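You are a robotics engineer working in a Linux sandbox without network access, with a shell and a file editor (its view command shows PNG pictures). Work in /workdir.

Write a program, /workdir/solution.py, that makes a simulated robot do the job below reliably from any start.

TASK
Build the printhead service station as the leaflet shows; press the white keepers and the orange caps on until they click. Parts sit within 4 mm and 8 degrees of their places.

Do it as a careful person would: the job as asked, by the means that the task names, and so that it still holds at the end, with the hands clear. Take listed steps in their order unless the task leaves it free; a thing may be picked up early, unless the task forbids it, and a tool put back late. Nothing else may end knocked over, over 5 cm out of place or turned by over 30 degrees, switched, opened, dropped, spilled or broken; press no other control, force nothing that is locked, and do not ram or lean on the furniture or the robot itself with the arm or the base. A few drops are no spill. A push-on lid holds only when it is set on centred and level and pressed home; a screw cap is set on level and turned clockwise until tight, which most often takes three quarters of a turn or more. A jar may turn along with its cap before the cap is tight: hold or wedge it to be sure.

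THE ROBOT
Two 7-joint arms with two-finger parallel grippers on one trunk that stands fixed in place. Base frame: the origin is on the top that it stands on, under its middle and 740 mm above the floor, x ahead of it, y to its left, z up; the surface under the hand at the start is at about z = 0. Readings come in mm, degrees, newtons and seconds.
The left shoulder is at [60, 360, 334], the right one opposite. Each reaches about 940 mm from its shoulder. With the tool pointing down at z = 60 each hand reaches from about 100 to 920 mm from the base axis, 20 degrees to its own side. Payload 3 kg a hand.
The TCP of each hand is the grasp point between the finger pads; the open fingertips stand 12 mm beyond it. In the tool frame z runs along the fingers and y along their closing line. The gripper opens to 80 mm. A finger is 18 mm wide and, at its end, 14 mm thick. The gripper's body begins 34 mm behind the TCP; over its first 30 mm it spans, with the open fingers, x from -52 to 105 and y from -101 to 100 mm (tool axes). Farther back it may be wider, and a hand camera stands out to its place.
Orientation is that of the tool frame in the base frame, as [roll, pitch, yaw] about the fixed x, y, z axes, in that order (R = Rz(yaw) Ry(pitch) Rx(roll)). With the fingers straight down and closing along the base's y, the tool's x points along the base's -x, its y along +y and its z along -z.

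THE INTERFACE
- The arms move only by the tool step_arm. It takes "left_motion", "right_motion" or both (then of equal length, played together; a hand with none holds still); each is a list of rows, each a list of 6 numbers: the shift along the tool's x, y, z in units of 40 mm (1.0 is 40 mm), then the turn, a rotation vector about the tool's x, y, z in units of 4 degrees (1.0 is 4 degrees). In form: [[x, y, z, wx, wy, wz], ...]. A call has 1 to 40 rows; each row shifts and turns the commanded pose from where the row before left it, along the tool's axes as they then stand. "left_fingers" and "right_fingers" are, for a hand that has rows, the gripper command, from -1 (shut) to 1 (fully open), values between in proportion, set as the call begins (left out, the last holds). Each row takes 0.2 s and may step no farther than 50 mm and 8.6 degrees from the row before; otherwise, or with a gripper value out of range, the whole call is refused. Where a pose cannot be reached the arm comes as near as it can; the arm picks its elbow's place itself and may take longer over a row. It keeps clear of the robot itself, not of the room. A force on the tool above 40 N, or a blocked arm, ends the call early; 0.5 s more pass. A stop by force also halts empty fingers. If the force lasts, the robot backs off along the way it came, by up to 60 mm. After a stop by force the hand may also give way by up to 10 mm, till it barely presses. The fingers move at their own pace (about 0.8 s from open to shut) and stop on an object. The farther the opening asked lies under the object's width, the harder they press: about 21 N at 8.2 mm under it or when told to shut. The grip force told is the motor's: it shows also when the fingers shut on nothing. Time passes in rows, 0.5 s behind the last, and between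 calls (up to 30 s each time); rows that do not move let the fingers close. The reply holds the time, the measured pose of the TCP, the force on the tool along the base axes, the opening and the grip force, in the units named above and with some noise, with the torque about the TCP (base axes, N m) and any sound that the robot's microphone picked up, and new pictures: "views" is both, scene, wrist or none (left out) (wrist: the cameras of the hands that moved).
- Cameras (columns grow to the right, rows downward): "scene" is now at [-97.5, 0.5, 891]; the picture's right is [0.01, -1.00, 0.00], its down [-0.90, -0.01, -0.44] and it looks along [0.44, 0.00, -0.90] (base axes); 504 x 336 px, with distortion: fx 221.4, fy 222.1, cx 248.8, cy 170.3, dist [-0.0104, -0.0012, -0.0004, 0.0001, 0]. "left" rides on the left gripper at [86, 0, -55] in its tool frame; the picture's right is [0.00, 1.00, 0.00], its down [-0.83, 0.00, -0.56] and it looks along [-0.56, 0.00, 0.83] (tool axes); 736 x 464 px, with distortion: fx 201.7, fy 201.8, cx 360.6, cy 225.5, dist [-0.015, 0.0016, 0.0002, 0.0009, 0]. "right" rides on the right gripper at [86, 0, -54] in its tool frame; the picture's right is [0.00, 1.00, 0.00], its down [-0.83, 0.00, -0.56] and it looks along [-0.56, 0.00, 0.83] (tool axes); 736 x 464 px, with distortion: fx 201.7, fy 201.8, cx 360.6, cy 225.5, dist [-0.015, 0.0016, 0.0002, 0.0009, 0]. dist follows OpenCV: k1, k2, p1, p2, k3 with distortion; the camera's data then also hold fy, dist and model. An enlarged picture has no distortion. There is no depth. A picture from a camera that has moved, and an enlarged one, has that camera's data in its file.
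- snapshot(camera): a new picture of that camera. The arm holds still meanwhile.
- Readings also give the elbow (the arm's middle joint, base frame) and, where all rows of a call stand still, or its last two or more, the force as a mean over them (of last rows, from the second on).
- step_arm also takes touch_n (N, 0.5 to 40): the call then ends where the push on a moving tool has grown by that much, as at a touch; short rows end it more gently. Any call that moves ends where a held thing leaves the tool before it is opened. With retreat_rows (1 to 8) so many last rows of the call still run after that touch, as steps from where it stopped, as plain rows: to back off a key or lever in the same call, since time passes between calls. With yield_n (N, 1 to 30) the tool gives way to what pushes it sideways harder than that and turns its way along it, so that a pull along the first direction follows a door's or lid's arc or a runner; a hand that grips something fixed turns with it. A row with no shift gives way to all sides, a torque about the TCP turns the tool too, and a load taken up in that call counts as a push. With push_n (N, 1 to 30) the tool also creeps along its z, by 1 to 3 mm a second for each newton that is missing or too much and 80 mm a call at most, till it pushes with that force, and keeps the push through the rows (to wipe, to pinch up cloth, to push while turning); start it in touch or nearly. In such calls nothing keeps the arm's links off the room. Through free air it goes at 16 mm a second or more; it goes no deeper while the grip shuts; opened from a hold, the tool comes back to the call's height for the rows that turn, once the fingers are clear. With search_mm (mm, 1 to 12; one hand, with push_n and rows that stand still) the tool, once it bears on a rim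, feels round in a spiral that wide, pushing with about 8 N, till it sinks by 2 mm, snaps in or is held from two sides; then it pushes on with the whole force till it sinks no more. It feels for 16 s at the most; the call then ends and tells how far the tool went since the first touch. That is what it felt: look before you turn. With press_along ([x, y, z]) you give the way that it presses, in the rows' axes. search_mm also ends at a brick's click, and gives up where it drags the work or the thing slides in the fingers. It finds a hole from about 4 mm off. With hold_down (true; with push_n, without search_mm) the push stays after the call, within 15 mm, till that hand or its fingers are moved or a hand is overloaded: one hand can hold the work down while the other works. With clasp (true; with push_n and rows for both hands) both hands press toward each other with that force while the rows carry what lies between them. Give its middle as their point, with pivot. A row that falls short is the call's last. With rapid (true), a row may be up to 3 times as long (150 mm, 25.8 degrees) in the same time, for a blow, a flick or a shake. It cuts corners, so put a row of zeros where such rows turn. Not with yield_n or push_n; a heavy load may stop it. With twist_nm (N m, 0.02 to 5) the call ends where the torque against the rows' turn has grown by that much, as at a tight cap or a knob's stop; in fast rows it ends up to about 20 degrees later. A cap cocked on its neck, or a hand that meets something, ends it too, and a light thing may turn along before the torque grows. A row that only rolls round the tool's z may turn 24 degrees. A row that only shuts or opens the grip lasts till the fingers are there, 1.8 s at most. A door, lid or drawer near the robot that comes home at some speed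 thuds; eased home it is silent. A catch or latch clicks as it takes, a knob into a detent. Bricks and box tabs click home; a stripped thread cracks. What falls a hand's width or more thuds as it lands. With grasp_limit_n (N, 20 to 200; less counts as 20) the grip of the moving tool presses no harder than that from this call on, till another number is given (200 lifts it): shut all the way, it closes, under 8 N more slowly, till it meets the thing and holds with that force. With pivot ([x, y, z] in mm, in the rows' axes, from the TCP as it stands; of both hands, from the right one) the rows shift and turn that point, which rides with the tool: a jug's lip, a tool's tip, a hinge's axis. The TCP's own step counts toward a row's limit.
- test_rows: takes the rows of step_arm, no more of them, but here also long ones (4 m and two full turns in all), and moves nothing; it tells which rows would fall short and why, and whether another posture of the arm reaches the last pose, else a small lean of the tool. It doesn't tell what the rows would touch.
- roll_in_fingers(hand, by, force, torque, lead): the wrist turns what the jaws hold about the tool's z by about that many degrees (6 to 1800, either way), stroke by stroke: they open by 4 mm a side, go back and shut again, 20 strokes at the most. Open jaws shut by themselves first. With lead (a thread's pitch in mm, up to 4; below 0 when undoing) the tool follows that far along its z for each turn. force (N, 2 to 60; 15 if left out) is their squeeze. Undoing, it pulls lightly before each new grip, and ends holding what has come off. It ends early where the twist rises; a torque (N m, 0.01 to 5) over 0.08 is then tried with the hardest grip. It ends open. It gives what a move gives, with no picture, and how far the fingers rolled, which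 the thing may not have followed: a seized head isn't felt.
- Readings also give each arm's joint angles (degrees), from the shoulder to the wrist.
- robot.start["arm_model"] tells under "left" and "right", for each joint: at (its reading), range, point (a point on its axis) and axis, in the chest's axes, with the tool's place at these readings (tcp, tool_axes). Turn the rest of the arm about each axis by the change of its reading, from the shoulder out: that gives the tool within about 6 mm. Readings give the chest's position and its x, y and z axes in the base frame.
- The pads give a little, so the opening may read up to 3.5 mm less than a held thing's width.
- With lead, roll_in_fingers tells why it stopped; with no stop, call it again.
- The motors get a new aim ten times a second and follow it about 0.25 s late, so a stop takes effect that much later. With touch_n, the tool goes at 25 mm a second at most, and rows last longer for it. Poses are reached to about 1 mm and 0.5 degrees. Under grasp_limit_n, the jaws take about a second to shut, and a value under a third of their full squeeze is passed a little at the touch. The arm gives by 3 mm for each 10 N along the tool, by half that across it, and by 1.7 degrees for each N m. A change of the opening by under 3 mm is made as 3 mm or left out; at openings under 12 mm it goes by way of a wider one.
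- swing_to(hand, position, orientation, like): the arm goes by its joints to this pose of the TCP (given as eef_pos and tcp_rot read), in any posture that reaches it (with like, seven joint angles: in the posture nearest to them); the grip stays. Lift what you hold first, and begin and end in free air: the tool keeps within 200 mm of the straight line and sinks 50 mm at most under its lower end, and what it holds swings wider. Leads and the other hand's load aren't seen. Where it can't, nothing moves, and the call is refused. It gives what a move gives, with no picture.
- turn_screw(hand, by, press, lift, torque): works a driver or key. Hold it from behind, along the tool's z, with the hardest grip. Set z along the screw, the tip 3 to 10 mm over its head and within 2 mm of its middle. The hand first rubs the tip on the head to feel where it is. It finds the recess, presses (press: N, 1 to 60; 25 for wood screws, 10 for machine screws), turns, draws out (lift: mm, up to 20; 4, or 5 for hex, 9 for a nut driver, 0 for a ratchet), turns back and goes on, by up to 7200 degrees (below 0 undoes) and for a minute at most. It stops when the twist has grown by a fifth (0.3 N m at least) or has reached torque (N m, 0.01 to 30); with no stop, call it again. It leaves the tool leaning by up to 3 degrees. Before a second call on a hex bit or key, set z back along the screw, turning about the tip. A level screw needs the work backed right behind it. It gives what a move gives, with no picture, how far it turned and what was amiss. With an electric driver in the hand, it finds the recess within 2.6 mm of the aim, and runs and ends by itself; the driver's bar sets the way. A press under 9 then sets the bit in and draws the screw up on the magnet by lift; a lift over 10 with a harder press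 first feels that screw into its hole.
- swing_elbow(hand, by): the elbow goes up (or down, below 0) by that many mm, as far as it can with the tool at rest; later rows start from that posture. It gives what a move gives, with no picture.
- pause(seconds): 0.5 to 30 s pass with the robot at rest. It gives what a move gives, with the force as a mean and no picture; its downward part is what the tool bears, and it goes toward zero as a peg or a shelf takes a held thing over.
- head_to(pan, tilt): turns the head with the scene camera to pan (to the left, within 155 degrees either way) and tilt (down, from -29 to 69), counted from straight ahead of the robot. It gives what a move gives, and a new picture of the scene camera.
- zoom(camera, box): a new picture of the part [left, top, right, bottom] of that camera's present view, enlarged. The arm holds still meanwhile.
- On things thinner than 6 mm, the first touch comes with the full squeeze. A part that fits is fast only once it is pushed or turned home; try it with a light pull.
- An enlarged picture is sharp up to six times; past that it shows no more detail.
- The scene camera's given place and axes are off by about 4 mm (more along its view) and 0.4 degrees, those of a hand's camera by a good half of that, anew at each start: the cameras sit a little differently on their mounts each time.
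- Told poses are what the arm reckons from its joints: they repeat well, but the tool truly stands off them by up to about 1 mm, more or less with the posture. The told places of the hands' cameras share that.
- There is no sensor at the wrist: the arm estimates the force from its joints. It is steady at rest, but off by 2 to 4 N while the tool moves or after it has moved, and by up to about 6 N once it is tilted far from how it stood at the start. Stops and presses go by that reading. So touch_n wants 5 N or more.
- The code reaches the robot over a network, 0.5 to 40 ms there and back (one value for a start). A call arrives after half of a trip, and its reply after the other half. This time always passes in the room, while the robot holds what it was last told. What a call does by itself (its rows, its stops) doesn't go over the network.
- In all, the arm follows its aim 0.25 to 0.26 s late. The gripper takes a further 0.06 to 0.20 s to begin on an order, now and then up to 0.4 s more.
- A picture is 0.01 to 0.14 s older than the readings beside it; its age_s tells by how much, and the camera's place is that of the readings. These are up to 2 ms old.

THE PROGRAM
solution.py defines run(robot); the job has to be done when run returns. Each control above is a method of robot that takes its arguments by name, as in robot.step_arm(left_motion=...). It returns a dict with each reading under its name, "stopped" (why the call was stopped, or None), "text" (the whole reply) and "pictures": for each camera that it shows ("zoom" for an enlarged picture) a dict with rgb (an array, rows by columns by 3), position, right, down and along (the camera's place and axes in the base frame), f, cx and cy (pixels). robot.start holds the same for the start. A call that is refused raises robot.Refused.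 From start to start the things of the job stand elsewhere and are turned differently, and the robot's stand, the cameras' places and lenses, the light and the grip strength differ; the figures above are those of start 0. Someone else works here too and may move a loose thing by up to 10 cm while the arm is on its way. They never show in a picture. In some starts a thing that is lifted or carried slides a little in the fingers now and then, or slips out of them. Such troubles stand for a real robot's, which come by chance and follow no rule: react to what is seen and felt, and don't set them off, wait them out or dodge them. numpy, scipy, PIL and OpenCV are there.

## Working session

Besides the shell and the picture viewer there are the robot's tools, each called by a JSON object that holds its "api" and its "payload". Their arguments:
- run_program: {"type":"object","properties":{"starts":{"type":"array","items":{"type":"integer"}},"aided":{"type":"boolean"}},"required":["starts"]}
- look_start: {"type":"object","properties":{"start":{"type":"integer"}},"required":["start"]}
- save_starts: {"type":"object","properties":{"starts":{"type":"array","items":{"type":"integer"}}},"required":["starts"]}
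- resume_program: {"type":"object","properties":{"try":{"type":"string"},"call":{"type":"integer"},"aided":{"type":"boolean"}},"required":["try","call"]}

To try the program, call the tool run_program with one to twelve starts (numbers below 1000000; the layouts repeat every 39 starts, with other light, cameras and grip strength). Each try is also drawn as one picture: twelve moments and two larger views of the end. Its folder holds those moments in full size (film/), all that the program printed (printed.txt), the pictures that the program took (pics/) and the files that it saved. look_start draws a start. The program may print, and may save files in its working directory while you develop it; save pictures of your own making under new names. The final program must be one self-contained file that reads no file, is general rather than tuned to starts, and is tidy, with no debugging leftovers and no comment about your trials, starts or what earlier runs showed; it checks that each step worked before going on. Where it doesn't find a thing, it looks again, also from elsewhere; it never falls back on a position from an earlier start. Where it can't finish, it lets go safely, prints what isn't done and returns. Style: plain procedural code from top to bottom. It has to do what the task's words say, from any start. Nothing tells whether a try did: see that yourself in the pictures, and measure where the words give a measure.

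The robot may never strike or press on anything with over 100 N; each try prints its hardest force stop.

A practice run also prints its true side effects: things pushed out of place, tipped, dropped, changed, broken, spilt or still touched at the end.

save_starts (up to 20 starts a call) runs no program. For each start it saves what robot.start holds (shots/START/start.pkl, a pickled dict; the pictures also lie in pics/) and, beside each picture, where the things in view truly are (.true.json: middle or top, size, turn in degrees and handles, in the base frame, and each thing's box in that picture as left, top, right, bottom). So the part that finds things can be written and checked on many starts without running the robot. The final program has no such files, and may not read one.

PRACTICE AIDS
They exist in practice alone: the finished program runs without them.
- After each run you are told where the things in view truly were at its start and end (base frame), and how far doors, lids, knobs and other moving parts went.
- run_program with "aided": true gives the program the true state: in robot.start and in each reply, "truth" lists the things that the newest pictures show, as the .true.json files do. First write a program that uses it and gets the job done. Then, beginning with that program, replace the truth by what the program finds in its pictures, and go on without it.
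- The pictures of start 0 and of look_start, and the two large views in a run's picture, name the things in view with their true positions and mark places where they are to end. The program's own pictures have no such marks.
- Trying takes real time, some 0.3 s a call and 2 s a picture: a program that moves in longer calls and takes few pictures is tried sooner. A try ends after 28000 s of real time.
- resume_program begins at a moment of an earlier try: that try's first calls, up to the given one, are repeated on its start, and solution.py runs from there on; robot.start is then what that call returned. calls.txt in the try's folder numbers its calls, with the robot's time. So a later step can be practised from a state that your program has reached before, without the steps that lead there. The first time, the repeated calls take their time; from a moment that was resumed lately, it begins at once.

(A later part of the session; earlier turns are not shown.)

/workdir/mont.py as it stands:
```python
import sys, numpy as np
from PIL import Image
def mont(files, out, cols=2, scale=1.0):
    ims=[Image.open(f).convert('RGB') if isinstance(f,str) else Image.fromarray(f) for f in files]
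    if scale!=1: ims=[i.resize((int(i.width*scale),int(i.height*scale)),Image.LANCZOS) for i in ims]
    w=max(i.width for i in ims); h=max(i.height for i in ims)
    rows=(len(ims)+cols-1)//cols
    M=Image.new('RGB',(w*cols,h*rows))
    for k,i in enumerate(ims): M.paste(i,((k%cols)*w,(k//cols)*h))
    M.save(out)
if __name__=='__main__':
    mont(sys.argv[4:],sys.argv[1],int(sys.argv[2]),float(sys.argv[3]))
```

{"api": "run_program", "payload": {"starts": [0]}}

```text
start 0: the program ran to its end; ended at 35 s after 34 calls; force stops 0; side effects: none; picture: runs/006_start0/film.png
truly, at the start (base frame, mm): station chassis middle [239.0, -8.0, 21.0], turned 101.0 degrees; waste ink pad middle [360.0, 235.0, 14.0], turned -148.0 degrees; spittoon hood middle [94.0, 150.0, 17.0], turned -91.0 degrees; nozzle wiper middle [288.0, 319.0, 16.0], turned -9.0 degrees; nozzle wiper middle [396.0, 95.0, 16.0], turned -56.0 degrees; cap sled middle [121.0, 42.0, 6.0], turned -107.0 degrees; post keeper middle [407.0, -31.0, 7.0], turned -72.0 degrees; post keeper middle [429.0, -156.0, 7.0], turned -101.0 degrees; nozzle cap middle [311.0, -208.0, 7.0], turned -105.0 degrees; nozzle cap middle [353.0, -88.0, 7.0], turned 136.0 degrees; nozzle cap middle [12.0, -200.0, 7.0], turned 22.0 degrees; nozzle cap middle [96.0, -164.0, 7.0], turned -77.0 degrees; pack of surface wipes middle [551.0, 345.0, 27.0], turned -83.0 degrees; leaflet middle [560.0, -75.0, 133.0], turned -90.0 degrees
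truly, at the end (base frame, mm): station chassis middle [239.0, -8.0, 21.0], turned 101.0 degrees; waste ink pad middle [360.0, 235.0, 14.0], turned -148.0 degrees; spittoon hood middle [94.0, 150.0, 17.0], turned -91.0 degrees; nozzle wiper middle [288.0, 319.0, 16.0], turned -9.0 degrees; nozzle wiper middle [396.0, 95.0, 16.0], turned -56.0 degrees; cap sled middle [121.0, 42.0, 6.0], turned -107.0 degrees; post keeper middle [407.0, -31.0, 7.0], turned -72.0 degrees; post keeper middle [429.0, -156.0, 7.0], turned -101.0 degrees; nozzle cap middle [311.0, -208.0, 7.0], turned -105.0 degrees; nozzle cap middle [353.0, -88.0, 7.0], turned 136.0 degrees; nozzle cap middle [12.0, -200.0, 7.0], turned 22.0 degrees; nozzle cap middle [96.0, -164.0, 7.0], turned -77.0 degrees; leaflet middle [560.0, -75.0, 133.0], turned -90.0 degrees; pack of surface wipes middle [551.0, 345.0, 27.0], turned -83.0 degrees
left go [450 330 250] err [0.  0.2 0.5] [ 0.2 -0.2  0. ] F [1.6, -0.5, -0.5] w 79.9 q [8.2, -20.7, -4.0, 153.7, -1.7, 46.8, 5.6] t 1.6 None
left go [400 330 150] err [-0.8  0.   0.1] [-0.15  0.2   0.09] F [0.7, -1.6, -3.0] w 79.9 q [8.9, 1.0, -4.7, 145.6, 2.3, 63.5, 2.5] t 3.0 None
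left grip 80 -> 79.9 0.0 F [0.6, -1.8, -3.0] t 4.8 None
left grip 50 -> 50.0 0.0 F [0.4, -1.7, -3.3] t 7.0 None
left grip 24 -> 24.1 0.1 F [0.7, -1.6, -3.1] t 9.3 None
left grip 80 -> 79.9 0.1 F [0.8, -1.6, -3.1] t 11.7 None
right go [ 450 -330  250] err [0.  0.3 0.1] [ 0.  -0.2 -0. ] F [1.7, 1.1, 0.4] w 79.9 q [2.1, -20.7, 2.4, 153.8, 1.2, 46.7, 3.6] t 13.1 None
right go [ 400 -330  150] err [-0.3  0.   0.7] [ 0.2  0.2 -0. ] F [0.1, -0.4, 2.6] w 79.9 q [2.1, 1.1, 2.1, 145.5, 2.0, 63.7, 2.7] t 14.4 None
right grip 80 -> 79.9 0.0 F [-0.1, -0.3, 2.3] t 16.1 None
right grip 50 -> 50.0 0.1 F [-0.3, -0.5, 2.4] t 18.4 None
right grip 24 -> 24.1 0.1 F [-0.2, -0.4, 2.3] t 20.6 None
right grip 80 -> 79.6 0.0 F [-0.3, -0.3, 2.3] t 23.0 None
left go [330 130 260] err [-0.3  0.2 -0.5] [-0.2  0.1 -0.3] F [0.7, -0.5, -1.1] w 79.9 q [24.2, -29.9, 17.0, 158.6, 10.7, 50.9, 32.5] t 24.8 None
right go [ 380 -330  260] err [ 0.6 -0.5 -0.2] [-0.1  0.1  0. ] F [0.2, 0.7, 0.2] w 79.6 q [13.3, -36.4, -8.7, 163.9, -6.5, 52.5, -79.7] t 27.8 None
right go [ 330.  -107.   315.2] err [1.   0.03 0.71] [ 0.2 -0.4  0. ] F [0.6, -1.7, 0.8] w 79.6 q [60.1, -47.0, -29.9, 170.3, 54.9, 29.2, -101.6] t 29.8 None
left go [330 170 260] err [-0.2 -0.5  0.7] [ 0.4 -0.2  0. ] F [1.1, -1.2, -0.2] w 79.9 q [6.0, -39.2, 31.1, 162.0, 23.0, 55.0, 107.5] t 32.9 None
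left go [330 170 260] err [0.1 0.2 0. ] [0.1 0.1 0.3] F [1.3, -0.9, -2.8] w 79.9 q [13.8, -36.7, 22.6, 162.3, 16.8, 53.3, 71.7] t 34.8 None
```

```bash
cd /workdir; python3 - <<'EOF'
import pickle,numpy as np,cv2
from mont import mont
L=pickle.load(open('runs/006_start0/log.pkl','rb'))
print([(i,d['tag'],d['hand'],d['width']) for i,d in enumerate(L)])
g=lambda d:(255*(d['rgb']/255.)**0.5).astype(np.uint8)
mont([g(L[i]) for i in (6,10,13,14,15,16)],'tmp/a.png',2)
for i in (6,10): print({k:v for k,v in L[i].items() if k!='rgb'})
EOF
```

```text
[(0, 'fing80_-1', 'left', 79.9), (1, 'fing80_1', 'left', 79.9), (2, 'fing50_-1', 'left', 50.0), (3, 'fing50_1', 'left', 50.0), (4, 'fing24_0', 'left', 24.1), (5, 'fingall', 'left', 79.9), (6, 'fing80_-1', 'right', 79.9), (7, 'fing80_1', 'right', 79.9), (8, 'fing50_-1', 'right', 50.0), (9, 'fing50_1', 'right', 50.0), (10, 'fing24_0', 'right', 24.1), (11, 'fingall', 'right', 79.6), (12, 'side', 'right', 79.6), (13, 'side', 'right', 79.6), (14, 'front', 'right', 79.6), (15, 'front', 'right', 79.6), (16, 'diag', 'right', 79.6)]
{'position': array([ 353.3, -329.9,  240.6]), 'right': array([-0.0024,  1.    , -0.0037]), 'down': array([0.9974, 0.0026, 0.0722]), 'along': array([ 0.0722, -0.0035, -0.9974]), 'f': 975.8, 'cx': 894.6, 'cy': -227.5, 'age_s': 0.047, 'tag': 'fing80_-1', 'hand': 'right', 'pose': (array([ 399.8, -330.1,  150.8]), array([[-8.65151421e-01, -1.75059916e-03, -5.01507682e-01],
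       [-1.06143393e-16,  9.99993908e-01, -3.49065142e-03],
       [ 5.01510737e-01, -3.01994203e-03, -8.65146150e-01]])), 'width': 79.9}
{'position': array([ 353.3, -329.9,  240.5]), 'right': array([-0.0024,  1.    , -0.0037]), 'down': array([0.9974, 0.0027, 0.0722]), 'along': array([ 0.0722, -0.0035, -0.9974]), 'f': 989.4, 'cx': 368.8, 'cy': -230.7, 'age_s': 0.043, 'tag': 'fing24_0', 'hand': 'right', 'pose': (array([ 399.8, -330.1,  150.8]), array([[-0.8651501 , -0.00349591, -0.50150083],
       [-0.00150997,  0.99998933, -0.00436594],
       [ 0.50151074, -0.00301994, -0.86514615]])), 'width': 24.1}
```

View /workdir/tmp/a.png

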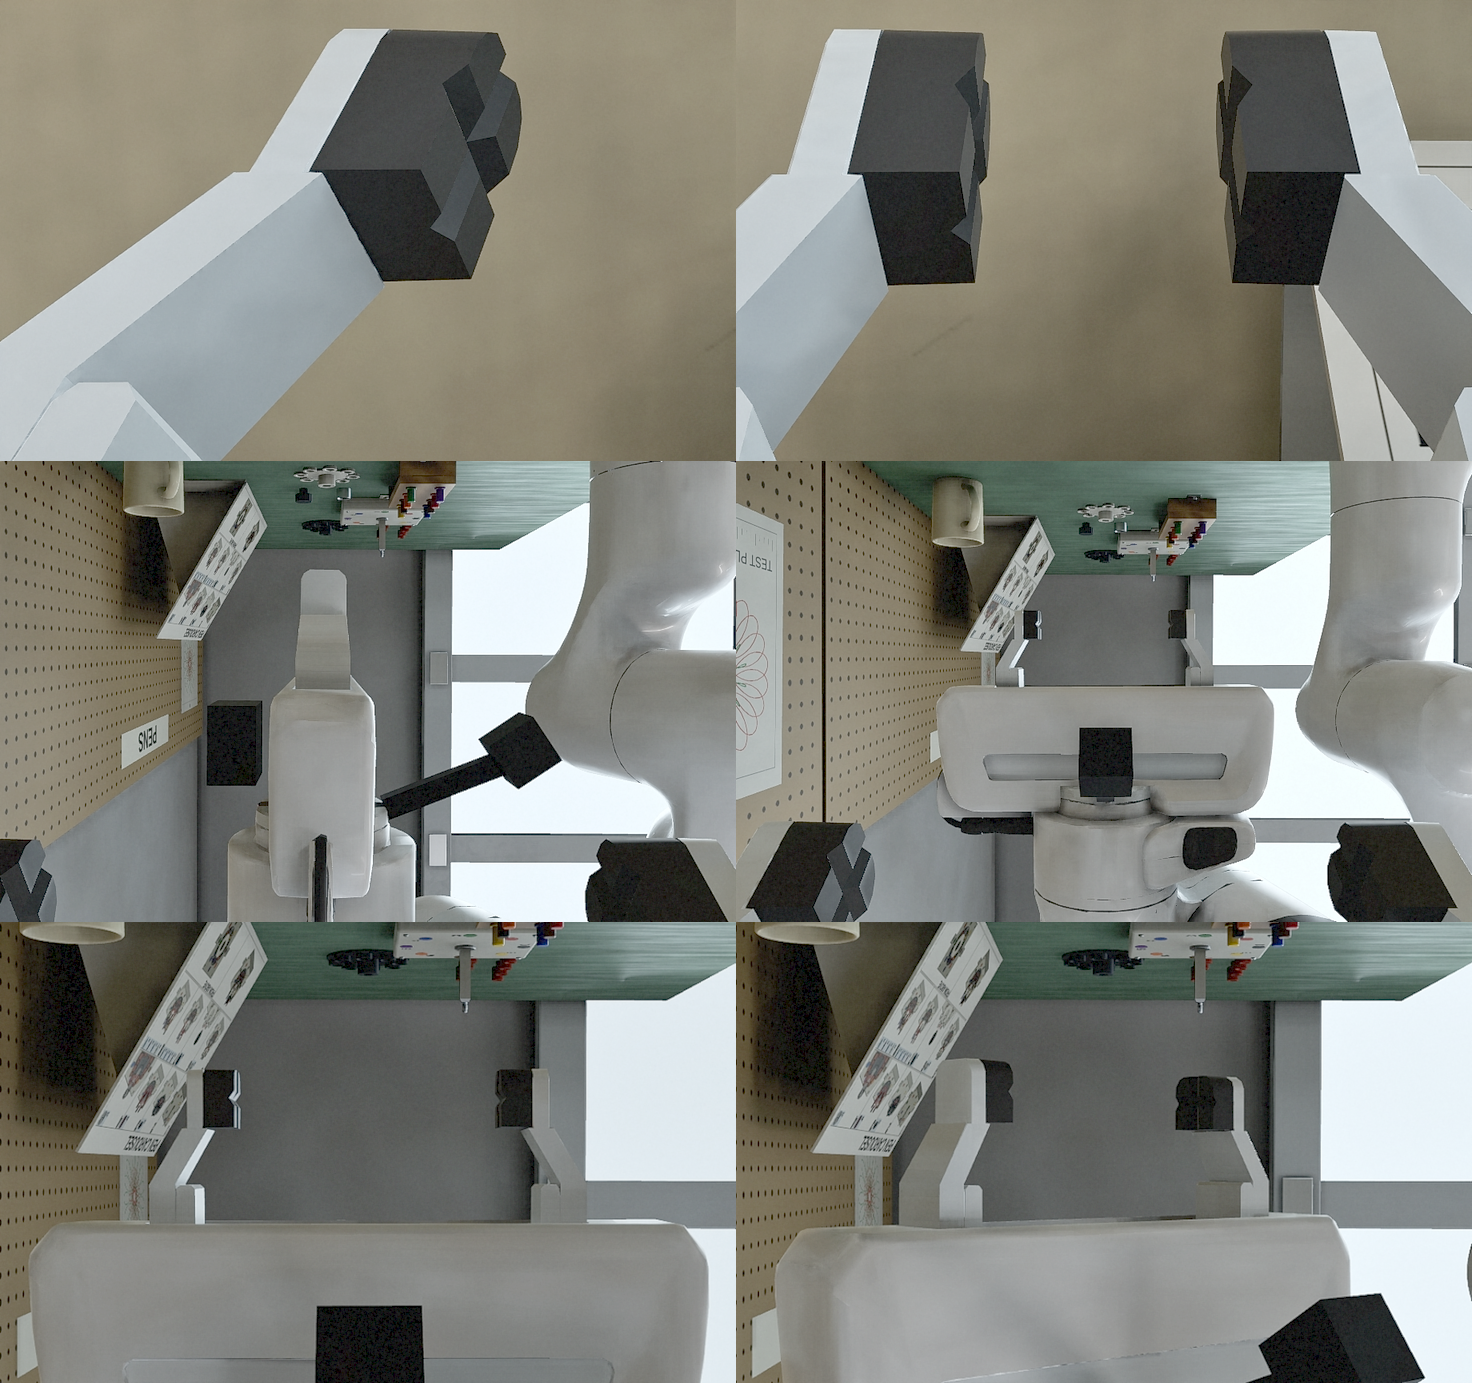

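```bash
cd /workdir; python3 - <<'EOF'
import pickle,numpy as np,cv2
from scipy.optimize import least_squares
from scipy.spatial.transform import Rotation as Rot
L=pickle.load(open('runs/006_start0/log.pkl','rb'))
# told mount
for run in ('004','005','006'):
    LL=pickle.load(open(f'runs/{run}_start0/log.pkl','rb'))
    for h in ('left','right'):
        A=[];B=[]
        for d in LL:
            if d['hand']!=h: continue
            p,R=d['pose']; C=np.stack([d['right'],d['down'],d['along']],1)
            A.append(R.T@(d['position']-p)); B.append(Rot.from_matrix(R.T@C).as_euler('xyz',degrees=True))
        if A: print(run,h,np.mean(A,0).round(2),np.std(A,0).round(2),np.mean(B,0).round(3),np.std(B,0).round(3))
for s in range(8):
    st=pickle.load(open(f'shots/{s}/start.pkl','rb'))
    for h in ('left','right'):
        d=st['pictures'][h]; p=np.array(st[h+'_eef_pos']); R=Rot.from_euler('xyz',st[h+'_tcp_rot'],degrees=True).as_matrix();C=np.stack([d['right'],d['down'],d['along']],1)
        print(s,h,(R.T@(d['position']-p)).round(2),Rot.from_matrix(R.T@C).as_euler('xyz',degrees=True).round(2),end=' | ')
    print()
print(st['pictures']['left'].keys())
from mont import mont
g=lambda d:(255*(d['rgb']/255.)**0.5).astype(np.uint8)
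im=cv2.resize(g(L[6])[:320,200:560],None,fx=3,fy=3,interpolation=cv2.INTER_CUBIC)
for u in range(200,560,20): cv2.putText(im,str(u),((u-200)*3,10),0,0.35,(255,0,0)); cv2.line(im,((u-200)*3+1,0),((u-200)*3+1,18),(255,0,0))
for v in range(20,320,20): cv2.putText(im,str(v),(0,v*3),0,0.35,(255,0,0)); cv2.line(im,(0,v*3+1),(25,v*3+1),(255,0,0))
mont([im],'tmp/a.png',1)
EOF
```

```text
004 right [ 8.547e+01 -1.000e-02 -5.407e+01] [0.24 0.18 0.19] [-3.4243e+01 -7.0000e-03  9.0025e+01] [0.034 0.049 0.027]
005 left [ 85.56   0.3  -54.23] [0.18 0.15 0.18] [-3.4254e+01 -2.8000e-02  9.0054e+01] [0.029 0.036 0.03 ]
005 right [ 85.88  -0.15 -54.35] [0.03 0.   0.04] [-3.4223e+01 -6.3000e-02  9.0008e+01] [0.012 0.005 0.007]
006 left [ 85.43   0.09 -54.21] [0.06 0.   0.08] [-3.4255e+01  2.8000e-02  9.0057e+01] [0.047 0.001 0.003]
006 right [ 8.553e+01 -5.000e-02 -5.429e+01] [0.32 0.08 0.07] [-3.4222e+01 -5.2000e-02  9.0013e+01] [0.04  0.035 0.031]
0 left [ 85.5   0.2 -54.5] [-3.422e+01 -3.000e-02  9.006e+01] | 0 right [ 85.3   0.1 -53.8] [-3.424e+01 -2.000e-02  9.006e+01] | 
1 left [ 85.5  -0.1 -54. ] [-34.19   0.1   90.06] | 1 right [ 85.9   0.  -54.3] [-34.17   0.1   90.09] | 
2 left [ 86.1   0.1 -54.1] [-3.423e+01 -3.000e-02  9.005e+01] | 2 right [ 85.7  -0.  -54.1] [-3.422e+01 -3.000e-02  9.003e+01] | 
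3 left [ 85.3   0.2 -54. ] [-3.421e+01  3.000e-02  9.000e+01] | 3 right [ 85.4  -0.  -54.4] [-3.415e+01  1.000e-02  9.001e+01] | 
4 left [ 85.31   0.   -54.05] [-3.428e+01  4.000e-02  8.995e+01] | 4 right [ 85.6   0.2 -54.2] [-3.431e+01  3.000e-02  8.997e+01] | 
5 left [ 85.7  -0.4 -54.2] [-3.424e+01  7.000e-02  8.995e+01] | 5 right [ 8.59e+01 -5.00e-02 -5.41e+01] [-3.428e+01  6.000e-02  8.994e+01] | 
6 left [ 85.9   0.3 -54.3] [-3.425e+01  3.000e-02  9.005e+01] | 6 right [ 85.6   0.1 -54. ] [-3.428e+01  6.000e-02  9.005e+01] | 
7 left [ 84.8   0.  -53.4] [-3.414e+01  6.000e-02  9.006e+01] | 7 right [ 85.6  -0.  -54.1] [-3.413e+01  6.000e-02  9.008e+01] | 
dict_keys(['position', 'right', 'down', 'along', 'f', 'cx', 'cy', 'fy', 'dist', 'model', 'age_s', 'rgb'])
```

View /workdir/tmp/a.png

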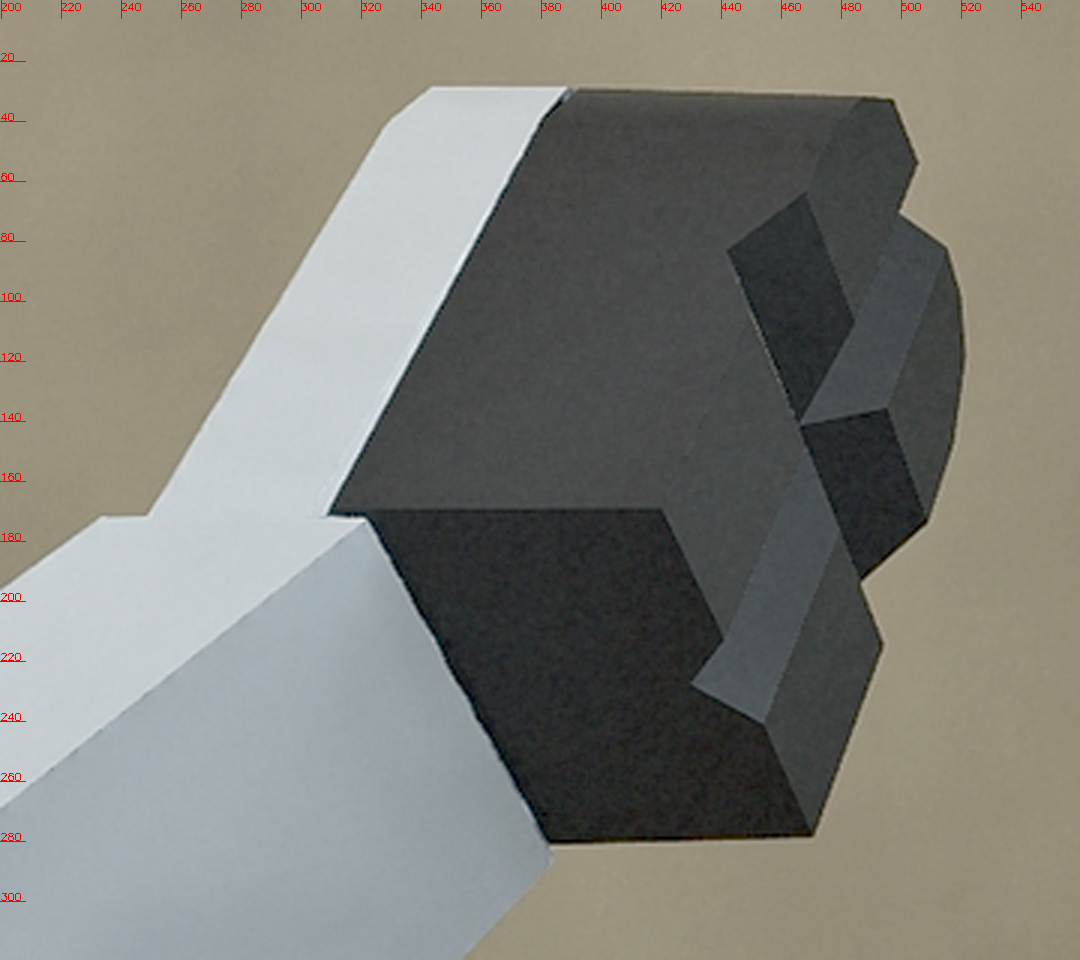

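```bash
cd /workdir; cat > fingcal.py <<'EOF'
import pickle,sys,numpy as np,cv2
from scipy.optimize import least_squares
from scipy.spatial.transform import Rotation as Rot
from mont import mont
np.set_printoptions(suppress=True,linewidth=170,precision=2)
C0=Rot.from_euler('xyz',[-34.23,0,90],degrees=True).as_matrix(); P0=np.array([85.55,0,-54.2])
def cam(o): return P0+o[:3], Rot.from_rotvec(np.radians(o[3:])).as_matrix()@C0
def proj(d,o,P):
    p,C=cam(o); q=(P-p)@C; return d['f']*q[:,:2]/q[:,2:]+[d['cx'],d['cy']]
def prep(rgb): return cv2.GaussianBlur(np.sqrt(rgb.astype(np.float32)+4),(0,0),0.8)
def search(img,uv,n,T):
    t=np.arange(-T-1,T+2,dtype=float); tg=n[:,::-1]*[1,-1]; acc=0
    for s in (-2,0,2):
        Q=(uv[:,None]+t[None,:,None]*n[:,None]+s*tg[:,None]).astype(np.float32)
        acc=acc+cv2.remap(img,Q[...,0],Q[...,1],cv2.INTER_LINEAR,borderMode=cv2.BORDER_REPLICATE)/3
    g=np.linalg.norm(acc[:,2:]-acc[:,:-2],axis=2)
    k=np.clip(np.argmax(g*np.exp(-(t[1:-1]/T)**2),1),1,2*T-1); i=np.arange(len(uv))
    a,b,c=g[i,k-1],g[i,k],g[i,k+1]
    return k-T+np.clip(0.5*(a-c)/np.minimum(a-2*b+c,-1e-6),-1,1), b
L=pickle.load(open('runs/006_start0/log.pkl','rb'))
d=L[6]
px=dict(A=(309.3,170.7,8.7),E=(380,43,8.7),T1=(393,29.4,7),T2=(495,32.6,7),C=(384,280.7,-8.7),D=(471,278,-8.7),G=(494.3,214.3,-8.7),A2=(323.5,174,7.5),C2=(381,277,-7.5),W1=(250,170,8.7),W2=(328,42,8.7),
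  W5=(230,175,8.7),W6=(20,326,10),W7=(381,289,-8),W8=(250,435,-9.5),W3=(346,29,7),W4=(386,29,7),R1=(508.5,173,-8.7),R2=(518,143,-8.7))
def back(u,v,x):
    p,C=cam(np.zeros(6)); r=C@[(u-d['cx'])/d['f'],(v-d['cy'])/d['f'],1]; P=p+r*(x-p[0])/r[0]; return np.array([P[0],-P[1]-d['width']/2,P[2]])
V0={k:back(*v) for k,v in px.items()}
for k in V0: print(k,V0[k])
names=list(V0); E=[('A','E'),('T1','T2'),('C','D'),('D','G'),('A2','C2'),('W1','W2'),('W5','W6'),('W7','W8'),('W3','W4')]
pickle.dump((V0,E),open('tmp/f0.pkl','wb'))
def world(V,w,s): return V*[1,s,1]+[0,s*w/2,0]
ims=[]
for i in (6,7,8,10,0,4):
    dd=L[i]; im=(255*(dd['rgb']/255.)**0.5).astype(np.uint8).copy()
    for s in (-1,1):
        for a,b in E:
            q=proj(dd,np.zeros(6),world(np.array([V0[a],V0[b]]),dd['width'],s)); cv2.line(im,tuple(int(v) for v in q[0]),tuple(int(v) for v in q[1]),(255,0,0))
    ims.append(im)
mont(ims,'tmp/a.png',2,0.8)
EOF
python3 fingcal.py
```

```text
A [ 8.7  11.27 -3.2 ]
E [ 8.7  11.24 10.92]
T1 [ 7.   11.8  14.13]
T2 [ 7.    1.14 13.71]
C [-8.7   9.71 -3.54]
D [-8.7   1.34 -3.27]
G [-8.7   1.32  3.36]
A2 [ 7.5  10.65 -2.73]
C2 [-7.5   9.52 -3.82]
W1 [ 8.7  16.5  -3.13]
W2 [ 8.7  16.47 11.04]
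W5 [ 8.7  17.98 -3.61]
W6 [ 10.    25.7  -17.01]
W7 [-8.    9.28 -4.72]
W8 [ -9.5   15.92 -16.57]
W3 [ 7.   16.68 14.18]
W4 [ 7.   12.55 14.18]
R1 [-8.7   1.4   8.08]
R2 [-8.7   1.55 11.74]
```

View /workdir/tmp/a.png

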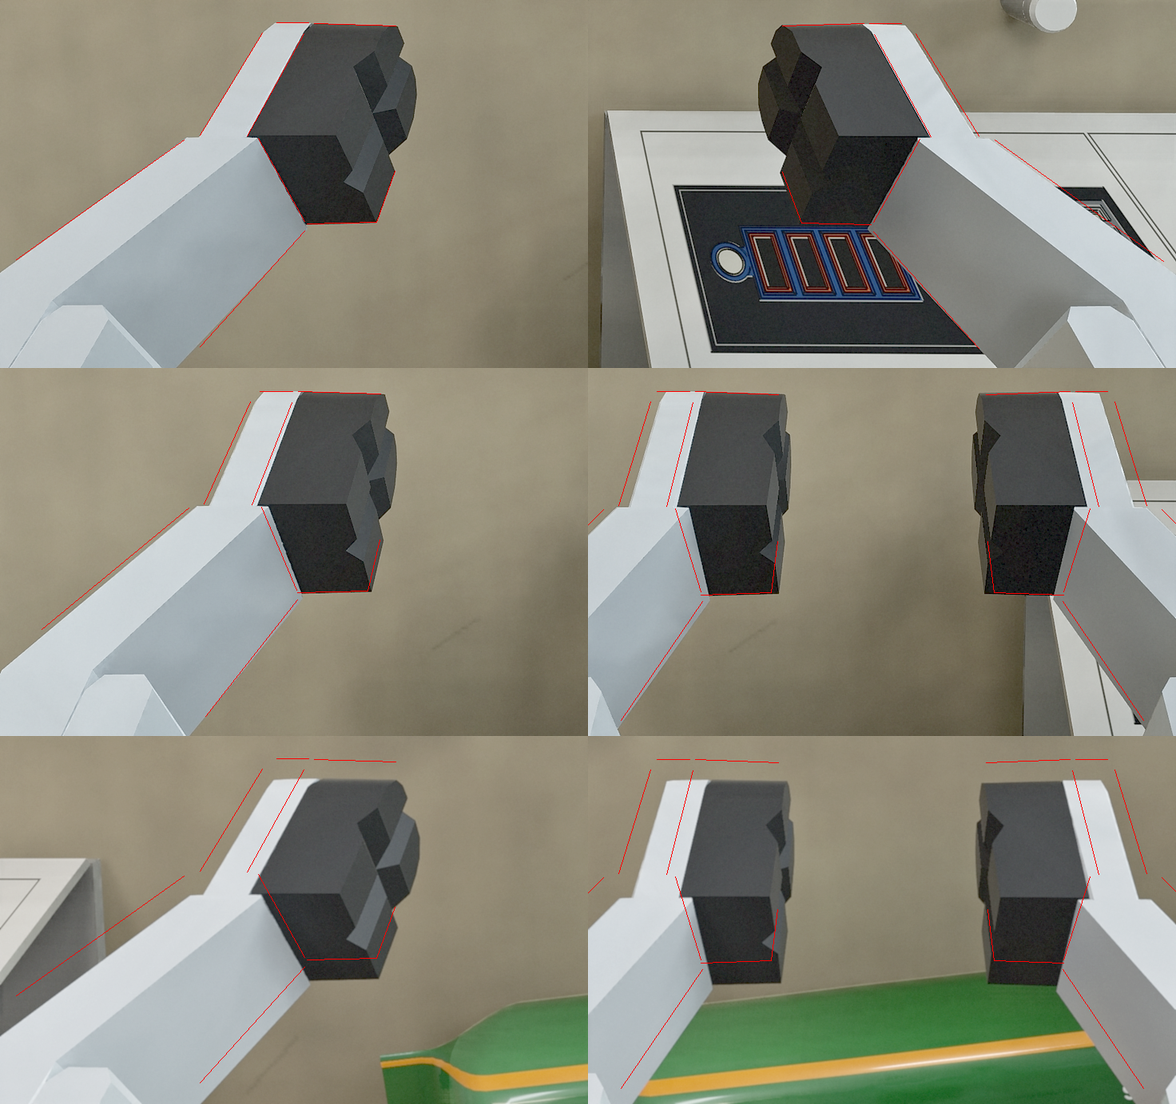

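```bash
cd /workdir; cat >> fingcal.py <<'EOF'
# bundle: vertices free (weak prior), near/far symmetric
X0=np.array([V0[k] for k in names]); X0[:,2]-=3; X0[:,1]-=1.0
idx={k:i for i,k in enumerate(names)}
views=[d for d in L if d['tag'].startswith('fing') and d['tag']!='fingall']
for d in views: d['img']=prep(d['rgb'])
fr=np.linspace(0.05,0.95,16)
def samples(X): return np.concatenate([X[idx[a]]+fr[:,None]*(X[idx[b]]-X[idx[a]]) for a,b in E]), np.concatenate([np.tile(X[idx[b]]-X[idx[a]],(len(fr),1)) for a,b in E])
def unpack(th): return {'left':th[:6],'right':th[6:12]}, th[12:].reshape(-1,3)
th=np.r_[0,0,0,0,0,0, 1.5,0,-3,0,0,0, X0.ravel()]; th[:3]=[2.5,0,-1.0]
for it,T in enumerate((16,14,12,8,6,4,3,3)):
    o,X=unpack(th); obs=[]
    for d in views:
        for s in (-1,1):
            P,D=samples(X); uv=proj(d,o[d['hand']],world(P,d['width'],s)); u2=proj(d,o[d['hand']],world(P+1e-3*D,d['width'],s))
            t=u2-uv; t/=np.linalg.norm(t,axis=1)[:,None]; n=t[:,::-1]*[1,-1]
            ok=(uv[:,0]>5)&(uv[:,0]<730)&(uv[:,1]>5)&(uv[:,1]<455)
            off,st=search(d['img'],uv,n,T); ok&=st>0.7
            if ok.sum(): obs.append((d,s,ok,uv+off[:,None]*n,n))
    def res(th,only=False):
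        o,X=unpack(th); P,_=samples(X)
        r=[((proj(d,o[d['hand']],world(P,d['width'],s))-q)*n).sum(1)[ok] for d,s,ok,q,n in obs]
        if only: return r
        g=lambda k:X[idx[k]]
        pri=[(X-X0).ravel()/(3 if it>2 else .7)*0.3, th[:3]/8,th[6:9]/8,th[3:6]/.5,th[9:12]/.5,
             30*np.array([g('A')[0]+g('C')[0],g('A')[0]-g('E')[0],g('D')[0]-g('C')[0],g('D')[0]-g('G')[0],g('D')[2]-g('C')[2]]), [0.3*(th[0]+th[6]),0.3*(th[2]+th[8])]]
        return np.concatenate(r+pri)
    sol=least_squares(res,th,loss='soft_l1',f_scale=0.5,max_nfev=25); th=sol.x
    r=np.concatenate(res(th,True)); print(T,len(r),np.median(abs(r)).round(3),th[:12])
o,X=unpack(th)
for k in names: print(k,X[idx[k]])
for (d,s,ok,q,n),r in zip(obs,res(th,True)): print(d['hand'],d['tag'],s,len(r),np.median(abs(r)).round(2))
pickle.dump((names,X,E,o),open('tmp/f1.pkl','wb'))
ims=[]
for i in (6,7,8,10,0,4):
    dd=L[i]; im=(255*(dd['rgb']/255.)**0.5).astype(np.uint8).copy()
    for s in (-1,1):
        for a,b in E:
            q=proj(dd,o[dd['hand']],world(X[[idx[a],idx[b]]],dd['width'],s)); cv2.line(im,tuple(int(v+.5) for v in q[0]),tuple(int(v+.5) for v in q[1]),(255,0,0))
    ims.append(im)
mont(ims,'tmp/a.png',2,0.8)
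EOF
python3 fingcal.py | tail -n +20
```

```text
16 1565 0.305 [-0.69  0.07  0.57  0.21 -0.25  0.05 -2.21 -0.19 -0.35 -0.08 -0.64 -0.18]
14 1650 0.249 [-0.98  0.04  0.8   0.2   0.07  0.04 -2.58 -0.12 -0.21 -0.06 -0.25 -0.14]
12 1640 0.235 [-0.99  0.05  0.78  0.21  0.07  0.04 -2.57 -0.12 -0.2  -0.07 -0.27 -0.14]
8 1629 0.197 [-0.86 -0.12  0.39  0.15 -0.02 -0.03 -2.37  0.03 -0.45 -0.02 -0.46 -0.08]
6 991 0.224 [ 0.51  0.12  0.69  0.19  0.01  0.08 -1.09 -0.17 -0.46 -0.04 -0.26 -0.17]
4 906 0.28 [ 0.01  0.13  1.07  0.22 -0.44  0.07 -1.65 -0.17 -0.15 -0.07 -0.65 -0.16]
3 1071 0.207 [-1.16 -0.11  0.61  0.15  0.12 -0.02 -2.75  0.01 -0.34 -0.02 -0.24 -0.09]
3 862 0.159 [ 0.78  0.12  1.25  0.23 -0.1   0.06 -1.42 -0.16 -1.24 -0.08  0.45 -0.15]
A [ 7.15 10.27 -6.2 ]
E [ 7.15 10.24  7.92]
T1 [10.2  11.08  9.8 ]
T2 [ 8.8   0.01 11.18]
C [-7.15  0.6  -5.26]
D [-7.15  0.02 -5.26]
G [ -7.14  -0.68 -11.43]
A2 [-12.95   8.22  -5.32]
C2 [-12.97   7.9   -5.82]
W1 [ 11.73  12.98 -34.22]
W2 [11.43 18.48  7.5 ]
W5 [10.13 11.72  0.37]
W6 [10.63 11.96 -1.01]
W7 [ -7.65  10.54 -10.55]
W8 [ -8.32  15.34 -19.  ]
W3 [ 7.   15.68 11.18]
W4 [ 7.   11.55 11.18]
R1 [-8.7   0.4   5.08]
R2 [-8.7   0.55  8.74]
left fing80_-1 -1 76 0.16
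left fing80_1 1 79 0.2
left fing50_-1 -1 74 0.13
left fing50_-1 1 3 0.63
left fing50_1 -1 3 1.2
left fing50_1 1 76 0.31
left fing24_0 -1 64 0.1
left fing24_0 1 63 0.25
right fing80_-1 -1 76 0.08
right fing80_1 1 64 0.22
right fing50_-1 -1 75 0.11
right fing50_-1 1 3 1.18
right fing50_1 -1 3 0.77
right fing50_1 1 73 0.15
right fing24_0 -1 64 0.15
right fing24_0 1 66 0.23
```

View /workdir/tmp/a.png

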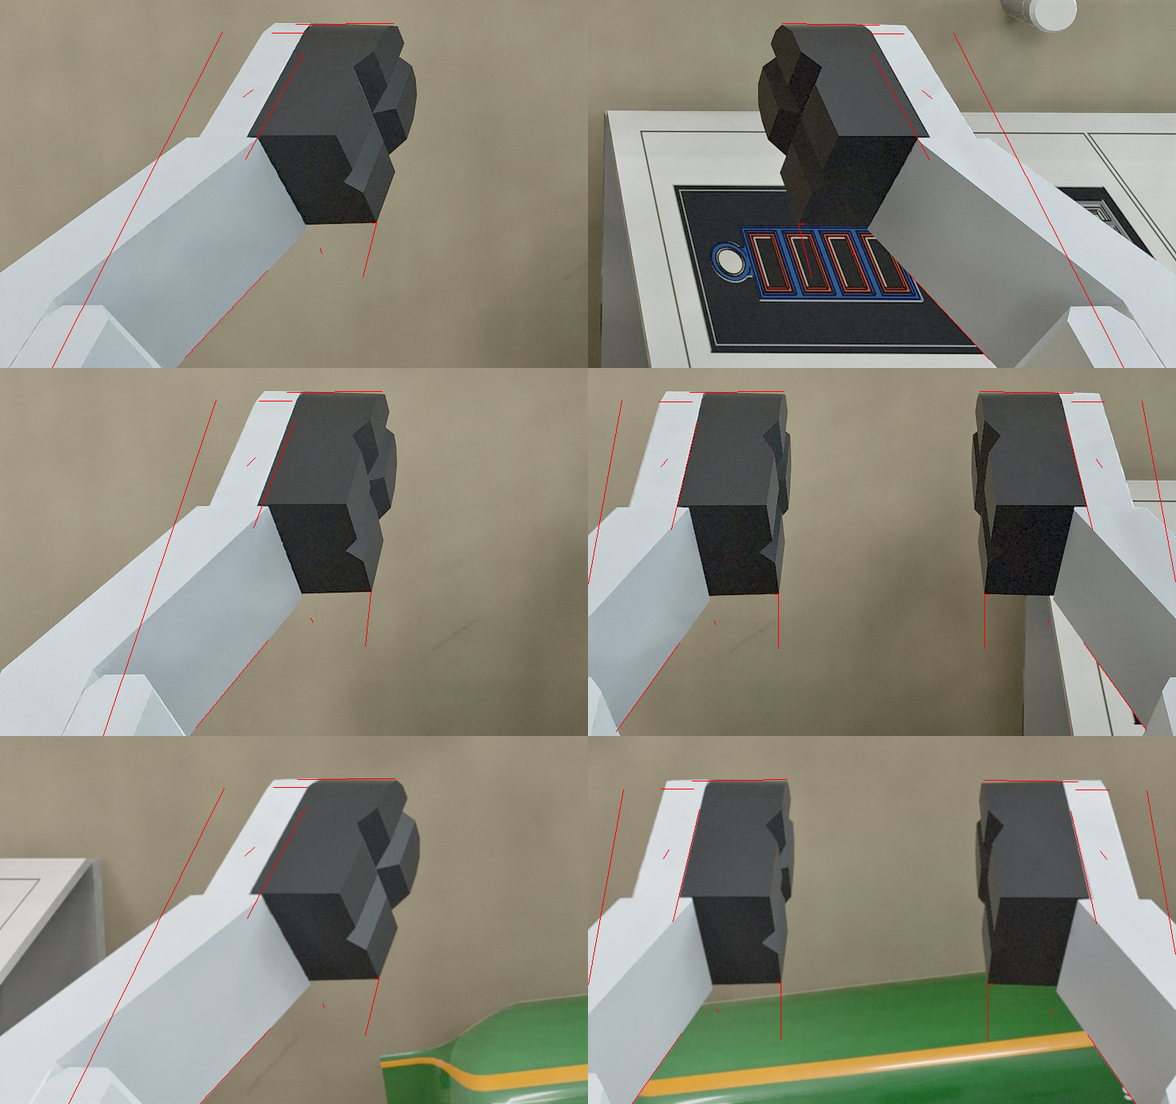

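```bash
cd /workdir; python3 - <<'EOF'
s=open('fingcal.py').read()
s=s.replace("pri=[(X-X0).ravel()/(3 if it>2 else .7)*0.3,","pri=[3*(proj(L[6],o['right'],world(X,L[6]['width'],-1))-np.array([px[k][:2] for k in names])).ravel(),(X-X0).ravel()/3*0.3,")
s=s.replace("loss='soft_l1',f_scale=0.5,max_nfev=25","max_nfev=25").replace("        if only: return r\n","        if only: return r\n        r=[v/(1+(v/(T/6))**2)**.25 for v in r]\n")
s=s.replace("th=np.r_[0,0,0,0,0,0, 1.5,0,-3,0,0,0, X0.ravel()]; th[:3]=[2.5,0,-1.0]","th=np.r_[-1,0,0.8,0.2,0,0, -2.5,-0.1,-0.2,0,-0.3,-0.1, X0.ravel()]")
s=s.replace("30*np.array([g('A')[0]+g('C')[0],g('A')[0]-g('E')[0],g('D')[0]-g('C')[0],g('D')[0]-g('G')[0],g('D')[2]-g('C')[2]]), [0.3*(th[0]+th[6]),0.3*(th[2]+th[8])]]","10*np.array([g('A')[0]+g('C')[0],g('A')[0]-g('E')[0],g('D')[0]-g('C')[0],g('D')[0]-g('G')[0],g('T1')[0]-7,g('T2')[0]-7,g('W3')[0]-7,g('W4')[0]-7]), [0.3*(th[2]+th[8])]]")
open('fingcal.py','w').write(s)
EOF
python3 fingcal.py | tail -n +20
```

```text
16 1618 0.389 [-0.91  0.02  0.41  0.2   0.07  0.03 -2.47 -0.01 -0.54 -0.01 -0.3  -0.09]
14 1656 0.318 [-0.91  0.04  0.45  0.21  0.02  0.04 -2.46  0.01 -0.53 -0.02 -0.34 -0.08]
12 1657 0.29 [-0.92  0.04  0.44  0.2   0.03  0.04 -2.47  0.02 -0.53 -0.02 -0.33 -0.08]
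8 1657 0.279 [-0.96  0.04  0.42  0.2   0.07  0.04 -2.51  0.02 -0.54 -0.02 -0.3  -0.08]
6 1657 0.274 [-0.99  0.05  0.41  0.2   0.09  0.04 -2.53  0.02 -0.55 -0.02 -0.28 -0.08]
4 1657 0.275 [-1.01  0.06  0.4   0.21  0.12  0.04 -2.55  0.03 -0.57 -0.02 -0.25 -0.07]
3 1657 0.274 [-1.01  0.06  0.39  0.21  0.14  0.05 -2.56  0.03 -0.58 -0.02 -0.22 -0.07]
3 1657 0.276 [-1.01  0.06  0.39  0.21  0.14  0.05 -2.56  0.03 -0.58 -0.02 -0.22 -0.07]
A [ 8.66  9.33 -5.87]
E [8.62 9.35 7.76]
T1 [ 7.01  9.76 10.79]
T2 [ 7.01 -0.48 10.46]
C [-8.67  8.04 -6.  ]
D [-8.68 -0.05 -5.76]
G [-8.64 -0.13  0.66]
A2 [ 8.74  7.9  -6.26]
C2 [-7.51  7.89 -6.27]
W1 [ 8.76 14.25 -5.89]
W2 [ 8.89 14.08  7.6 ]
W5 [ 8.7  15.73 -6.3 ]
W6 [ 10.29  22.89 -19.37]
W7 [-8.43  7.89 -6.88]
W8 [-11.2   15.22 -17.88]
W3 [ 7.   14.45 10.82]
W4 [ 7.   10.48 10.83]
R1 [-8.73  0.    5.29]
R2 [-8.78  0.16  8.87]
left fing80_-1 -1 144 0.25
left fing80_1 1 143 0.24
left fing50_-1 -1 143 0.29
left fing50_1 1 143 0.3
left fing24_0 -1 130 0.26
left fing24_0 1 129 0.37
right fing80_-1 -1 144 0.26
right fing80_1 1 134 0.78
right fing50_-1 -1 144 0.17
right fing50_1 1 141 0.33
right fing24_0 -1 131 0.17
right fing24_0 1 131 0.31
```

```bash
cd /workdir; cat > ortho.py <<'EOF'
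import pickle,numpy as np,cv2
from scipy.spatial.transform import Rotation as Rot
from mont import mont
np.set_printoptions(suppress=True,linewidth=170,precision=2)
C0=Rot.from_euler('xyz',[-34.23,0,90],degrees=True).as_matrix(); P0=np.array([85.55,0,-54.2])
O=pickle.load(open('tmp/f1.pkl','rb'))[3]
def camw(d):
    o=O[d['hand']]; C=np.stack([d['right'],d['down'],d['along']],1); R=C@C0.T; p=d['position']-R@P0
    return p+R@(P0+o[:3]), R@Rot.from_rotvec(np.radians(o[3:])).as_matrix()@C0
def bk(d,u,v,z,org,yaw):
    p,C=camw(d); r=C@[(u-d['cx'])/d['f'],(v-d['cy'])/d['f'],1]; P=p+r*(z-p[2])/r[2]
    return Rot.from_euler('z',-yaw,degrees=True).apply(P-np.array(org))
def tri(obs,org,yaw):
    A=0;b=0
    for d,u,v in obs:
        p,C=camw(d); r=C@[(u-d['cx'])/d['f'],(v-d['cy'])/d['f'],1]; r/=np.linalg.norm(r); M=np.eye(3)-np.outer(r,r); A=A+M; b=b+M@p
    return Rot.from_euler('z',-yaw,degrees=True).apply(np.linalg.solve(A,b)-np.array(org))
if __name__=='__main__':
    L=[d for d in pickle.load(open('runs/004_start0/log.pkl','rb')) if 'dist' not in d]
    T={d['tag']:d for d in L}; org=[239,-8,0]
    t0,t1,t2=T['top-75'],T['top0'],T['top75']; a0,a1,a2=T['obl191_-75'],T['obl191_0'],T['obl191_75']; b0,b1,b2=T['obl101_-75'],T['obl101_0'],T['obl101_75']
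    print('post1',tri([(t1,1106-736,670-464),(a1,1104-736,300),(b1,368,1226-922)],org,101))
    print('post2',tri([(t2,497,1121-928),(a2,470,763-461),(b2,1107-736,1149-922)],org,101))
    print('well out',tri([(t0,170,530-464),(a0,210,123),(b0,1230-736,783-461+0)][:2],org,101),tri([(t0,391,471-464),(a0,419,121)],org,101),tri([(t0,436,823-464),(a0,408,315)],org,101),tri([(t0,258,856-464),(a0,243,315)],org,101))
    print('well in',tri([(t0,188,543-464),(a0,228,128)],org,101),tri([(t0,383,490-464),(a0,411,128)],org,101))
    print('pock',tri([(t1,845-736,536-464),(a1,891-736,101)],org,101),tri([(t1,928-736,498-464),(a1,981-736,101)],org,101),tri([(t1,986-736,700-464),(a1,996-736,213)],org,101),tri([(t1,1023-736,854-464),(a1,1004-736,303)],org,101))
    print('pock in',tri([(t1,863-736,545-464),(a1,907-736,110)],org,101))
    print('rim',tri([(t1,1057-736,881-464),(a1,1031-736,324)],org,101),tri([(t2,559,1307-928),(a2,516,789-461)],org,101))
    print('plate',tri([(t0,251,886-464),(a0,226,299)],org,101))
    L=[d for d in pickle.load(open('runs/005_start0/log.pkl','rb')) if 'dist' not in d]
    print([d['tag'] for d in L])
    p0,p1,w0,w1,h0,h1,s0,s1=L[2:10]
    for u,v,z in ((199,84,0),(163,179,26.8),(579,179,26.8),(171,191,28),(201,378,28)): print('pad',bk(p0,u,v,z,[360,235,0],-148))
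    for u,v,z in ((260,560-461,0),(487,560-461,0),(242,678-461,22),(500,678-461,22),(254,715-461,22),(246,797-461,31),(495,807-461,31)): print('wip',bk(w0,u,v,z,[396,95,0],-56))
    for u,v,z in ((1044-736,509-461,0),(1160-736,509-461,0),(1035-736,621-461,22),(1084-736,631-461,22),(1119-736,631-461,22),(1098-736,884-461,31),(1112-736,884-461,31),(1045-736,816-461,22)): print('wip',bk(w1,u,v,z,[396,95,0],-56))
    for u,v in ((222,1320),(449,1361),(613,934),(237,1308),(443,1346),(588,954),(302,961),(298,984),(286,1044),(283,1064),(273,1120),(270,1138),(260,1187),(248,1247),(246,1262)): print('hood',bk(h0,u,v-922,34,[94,150,0],-91))
    for u,v,z in ((932,1498,11),(1281,1500,11),(1254,1670,11),(960,1669,11),(927,1499,5),(941,1510,11),(946,1518,10),(1009,1510,11),(1026,1510,11),(1097,1510,11),(1114,1510,11),(911,1591,6),(897,1588,6),(924,1594,6),(871,1580,6),(1340,1580,6),(1300,1592,6)): print('sled',bk(s1,u-736,v-1383,z,[121,42,0],-107))
    print(tri([(s1,960-736,1669-1383),(s0,248,1663-1383)],[121,42,0],-107),tri([(s1,911-736,1591-1383),(s0,210,1611-1383)],[121,42,0],-107))
EOF
python3 ortho.py
```

```text
post1 [ 0.24  0.11 41.08]
post2 [95.83 -0.51 41.79]
well out [-106.65   28.93   18.47] [-64.82  28.53  17.82] [-64.73 -29.01  20.28] [-107.48  -28.19   20.46]
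well in [-103.9    26.91   17.31] [-66.48  26.63  17.51]
pock [-44.74  30.36  12.83] [-26.07  31.39  14.61] [-25.8    0.69  14.67] [-27.06 -31.48  14.24]
pock in [-41.68  28.42  13.31]
rim [-20.28 -39.49  14.67] [115.84 -40.85  14.48]
plate [-115.98  -38.66    5.55]
['fingL', 'fingR', 'pad', 'pad', 'wiper', 'wiper', 'hood', 'hoodtop', 'sled', 'sledtop', 'hand']
pad [17.18 26.3  -0.  ]
pad [17.82 25.94 26.8 ]
pad [ 17.95 -26.18  26.8 ]
pad [16.83 24.82 28.  ]
pad [-17.22  25.06  28.  ]
wip [ -4.25 -12.14   0.  ]
wip [-4.26 12.36  0.  ]
wip [ -5.46 -11.83  22.  ]
wip [-5.5  11.95 22.  ]
wip [ -1.02 -10.99  22.  ]
wip [  0.88 -11.    31.  ]
wip [ 2.03 11.2  31.  ]
wip [  6.18 -11.1    0.  ]
wip [ -5.96 -11.04   0.  ]
wip [  6.04 -12.35  22.  ]
wip [  1.7  -11.23  22.  ]
wip [ -1.43 -11.21  22.  ]
wip [ 0.6  11.54 31.  ]
wip [-0.72 11.55 31.  ]
wip [ 5.93 11.58 22.  ]
hood [24.67 32.68 34.  ]
hood [-24.63  32.86  34.  ]
hood [-25.05 -32.04  34.  ]
hood [22.03 29.89 34.  ]
hood [-22.2   30.12  34.  ]
hood [-22.4  -29.41  34.  ]
hood [ 21.03 -21.46  34.  ]
hood [ 21.04 -18.84  34.  ]
hood [ 21.3  -11.53  34.  ]
hood [21.23 -8.97 34.  ]
hood [21.29 -1.36 34.  ]
hood [21.27  1.22 34.  ]
hood [21.56  8.68 34.  ]
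hood [21.89 18.67 34.  ]
hood [21.79 21.3  34.  ]
sled [ 36.69 -17.39  11.  ]
sled [-37.29 -16.88  11.  ]
sled [-38.71  17.12  11.  ]
sled [38.03 16.78 11.  ]
sled [ 39.94 -17.9    5.  ]
sled [ 35.25 -15.42  11.  ]
sled [ 34.82 -14.15  10.  ]
sled [ 20.63 -15.38  11.  ]
sled [ 16.98 -15.37  11.  ]
sled [  1.73 -15.34  11.  ]
sled [ -1.92 -15.33  11.  ]
sled [48.09 -0.38  6.  ]
sled [51.36 -1.02  6.  ]
sled [45.04  0.26  6.  ]
sled [57.22 -2.69  6.  ]
sled [-57.01  -2.47   6.  ]
sled [-47.99   0.     6.  ]
[38.54 16.93 10.25] [48.33 -0.38  5.69]
```

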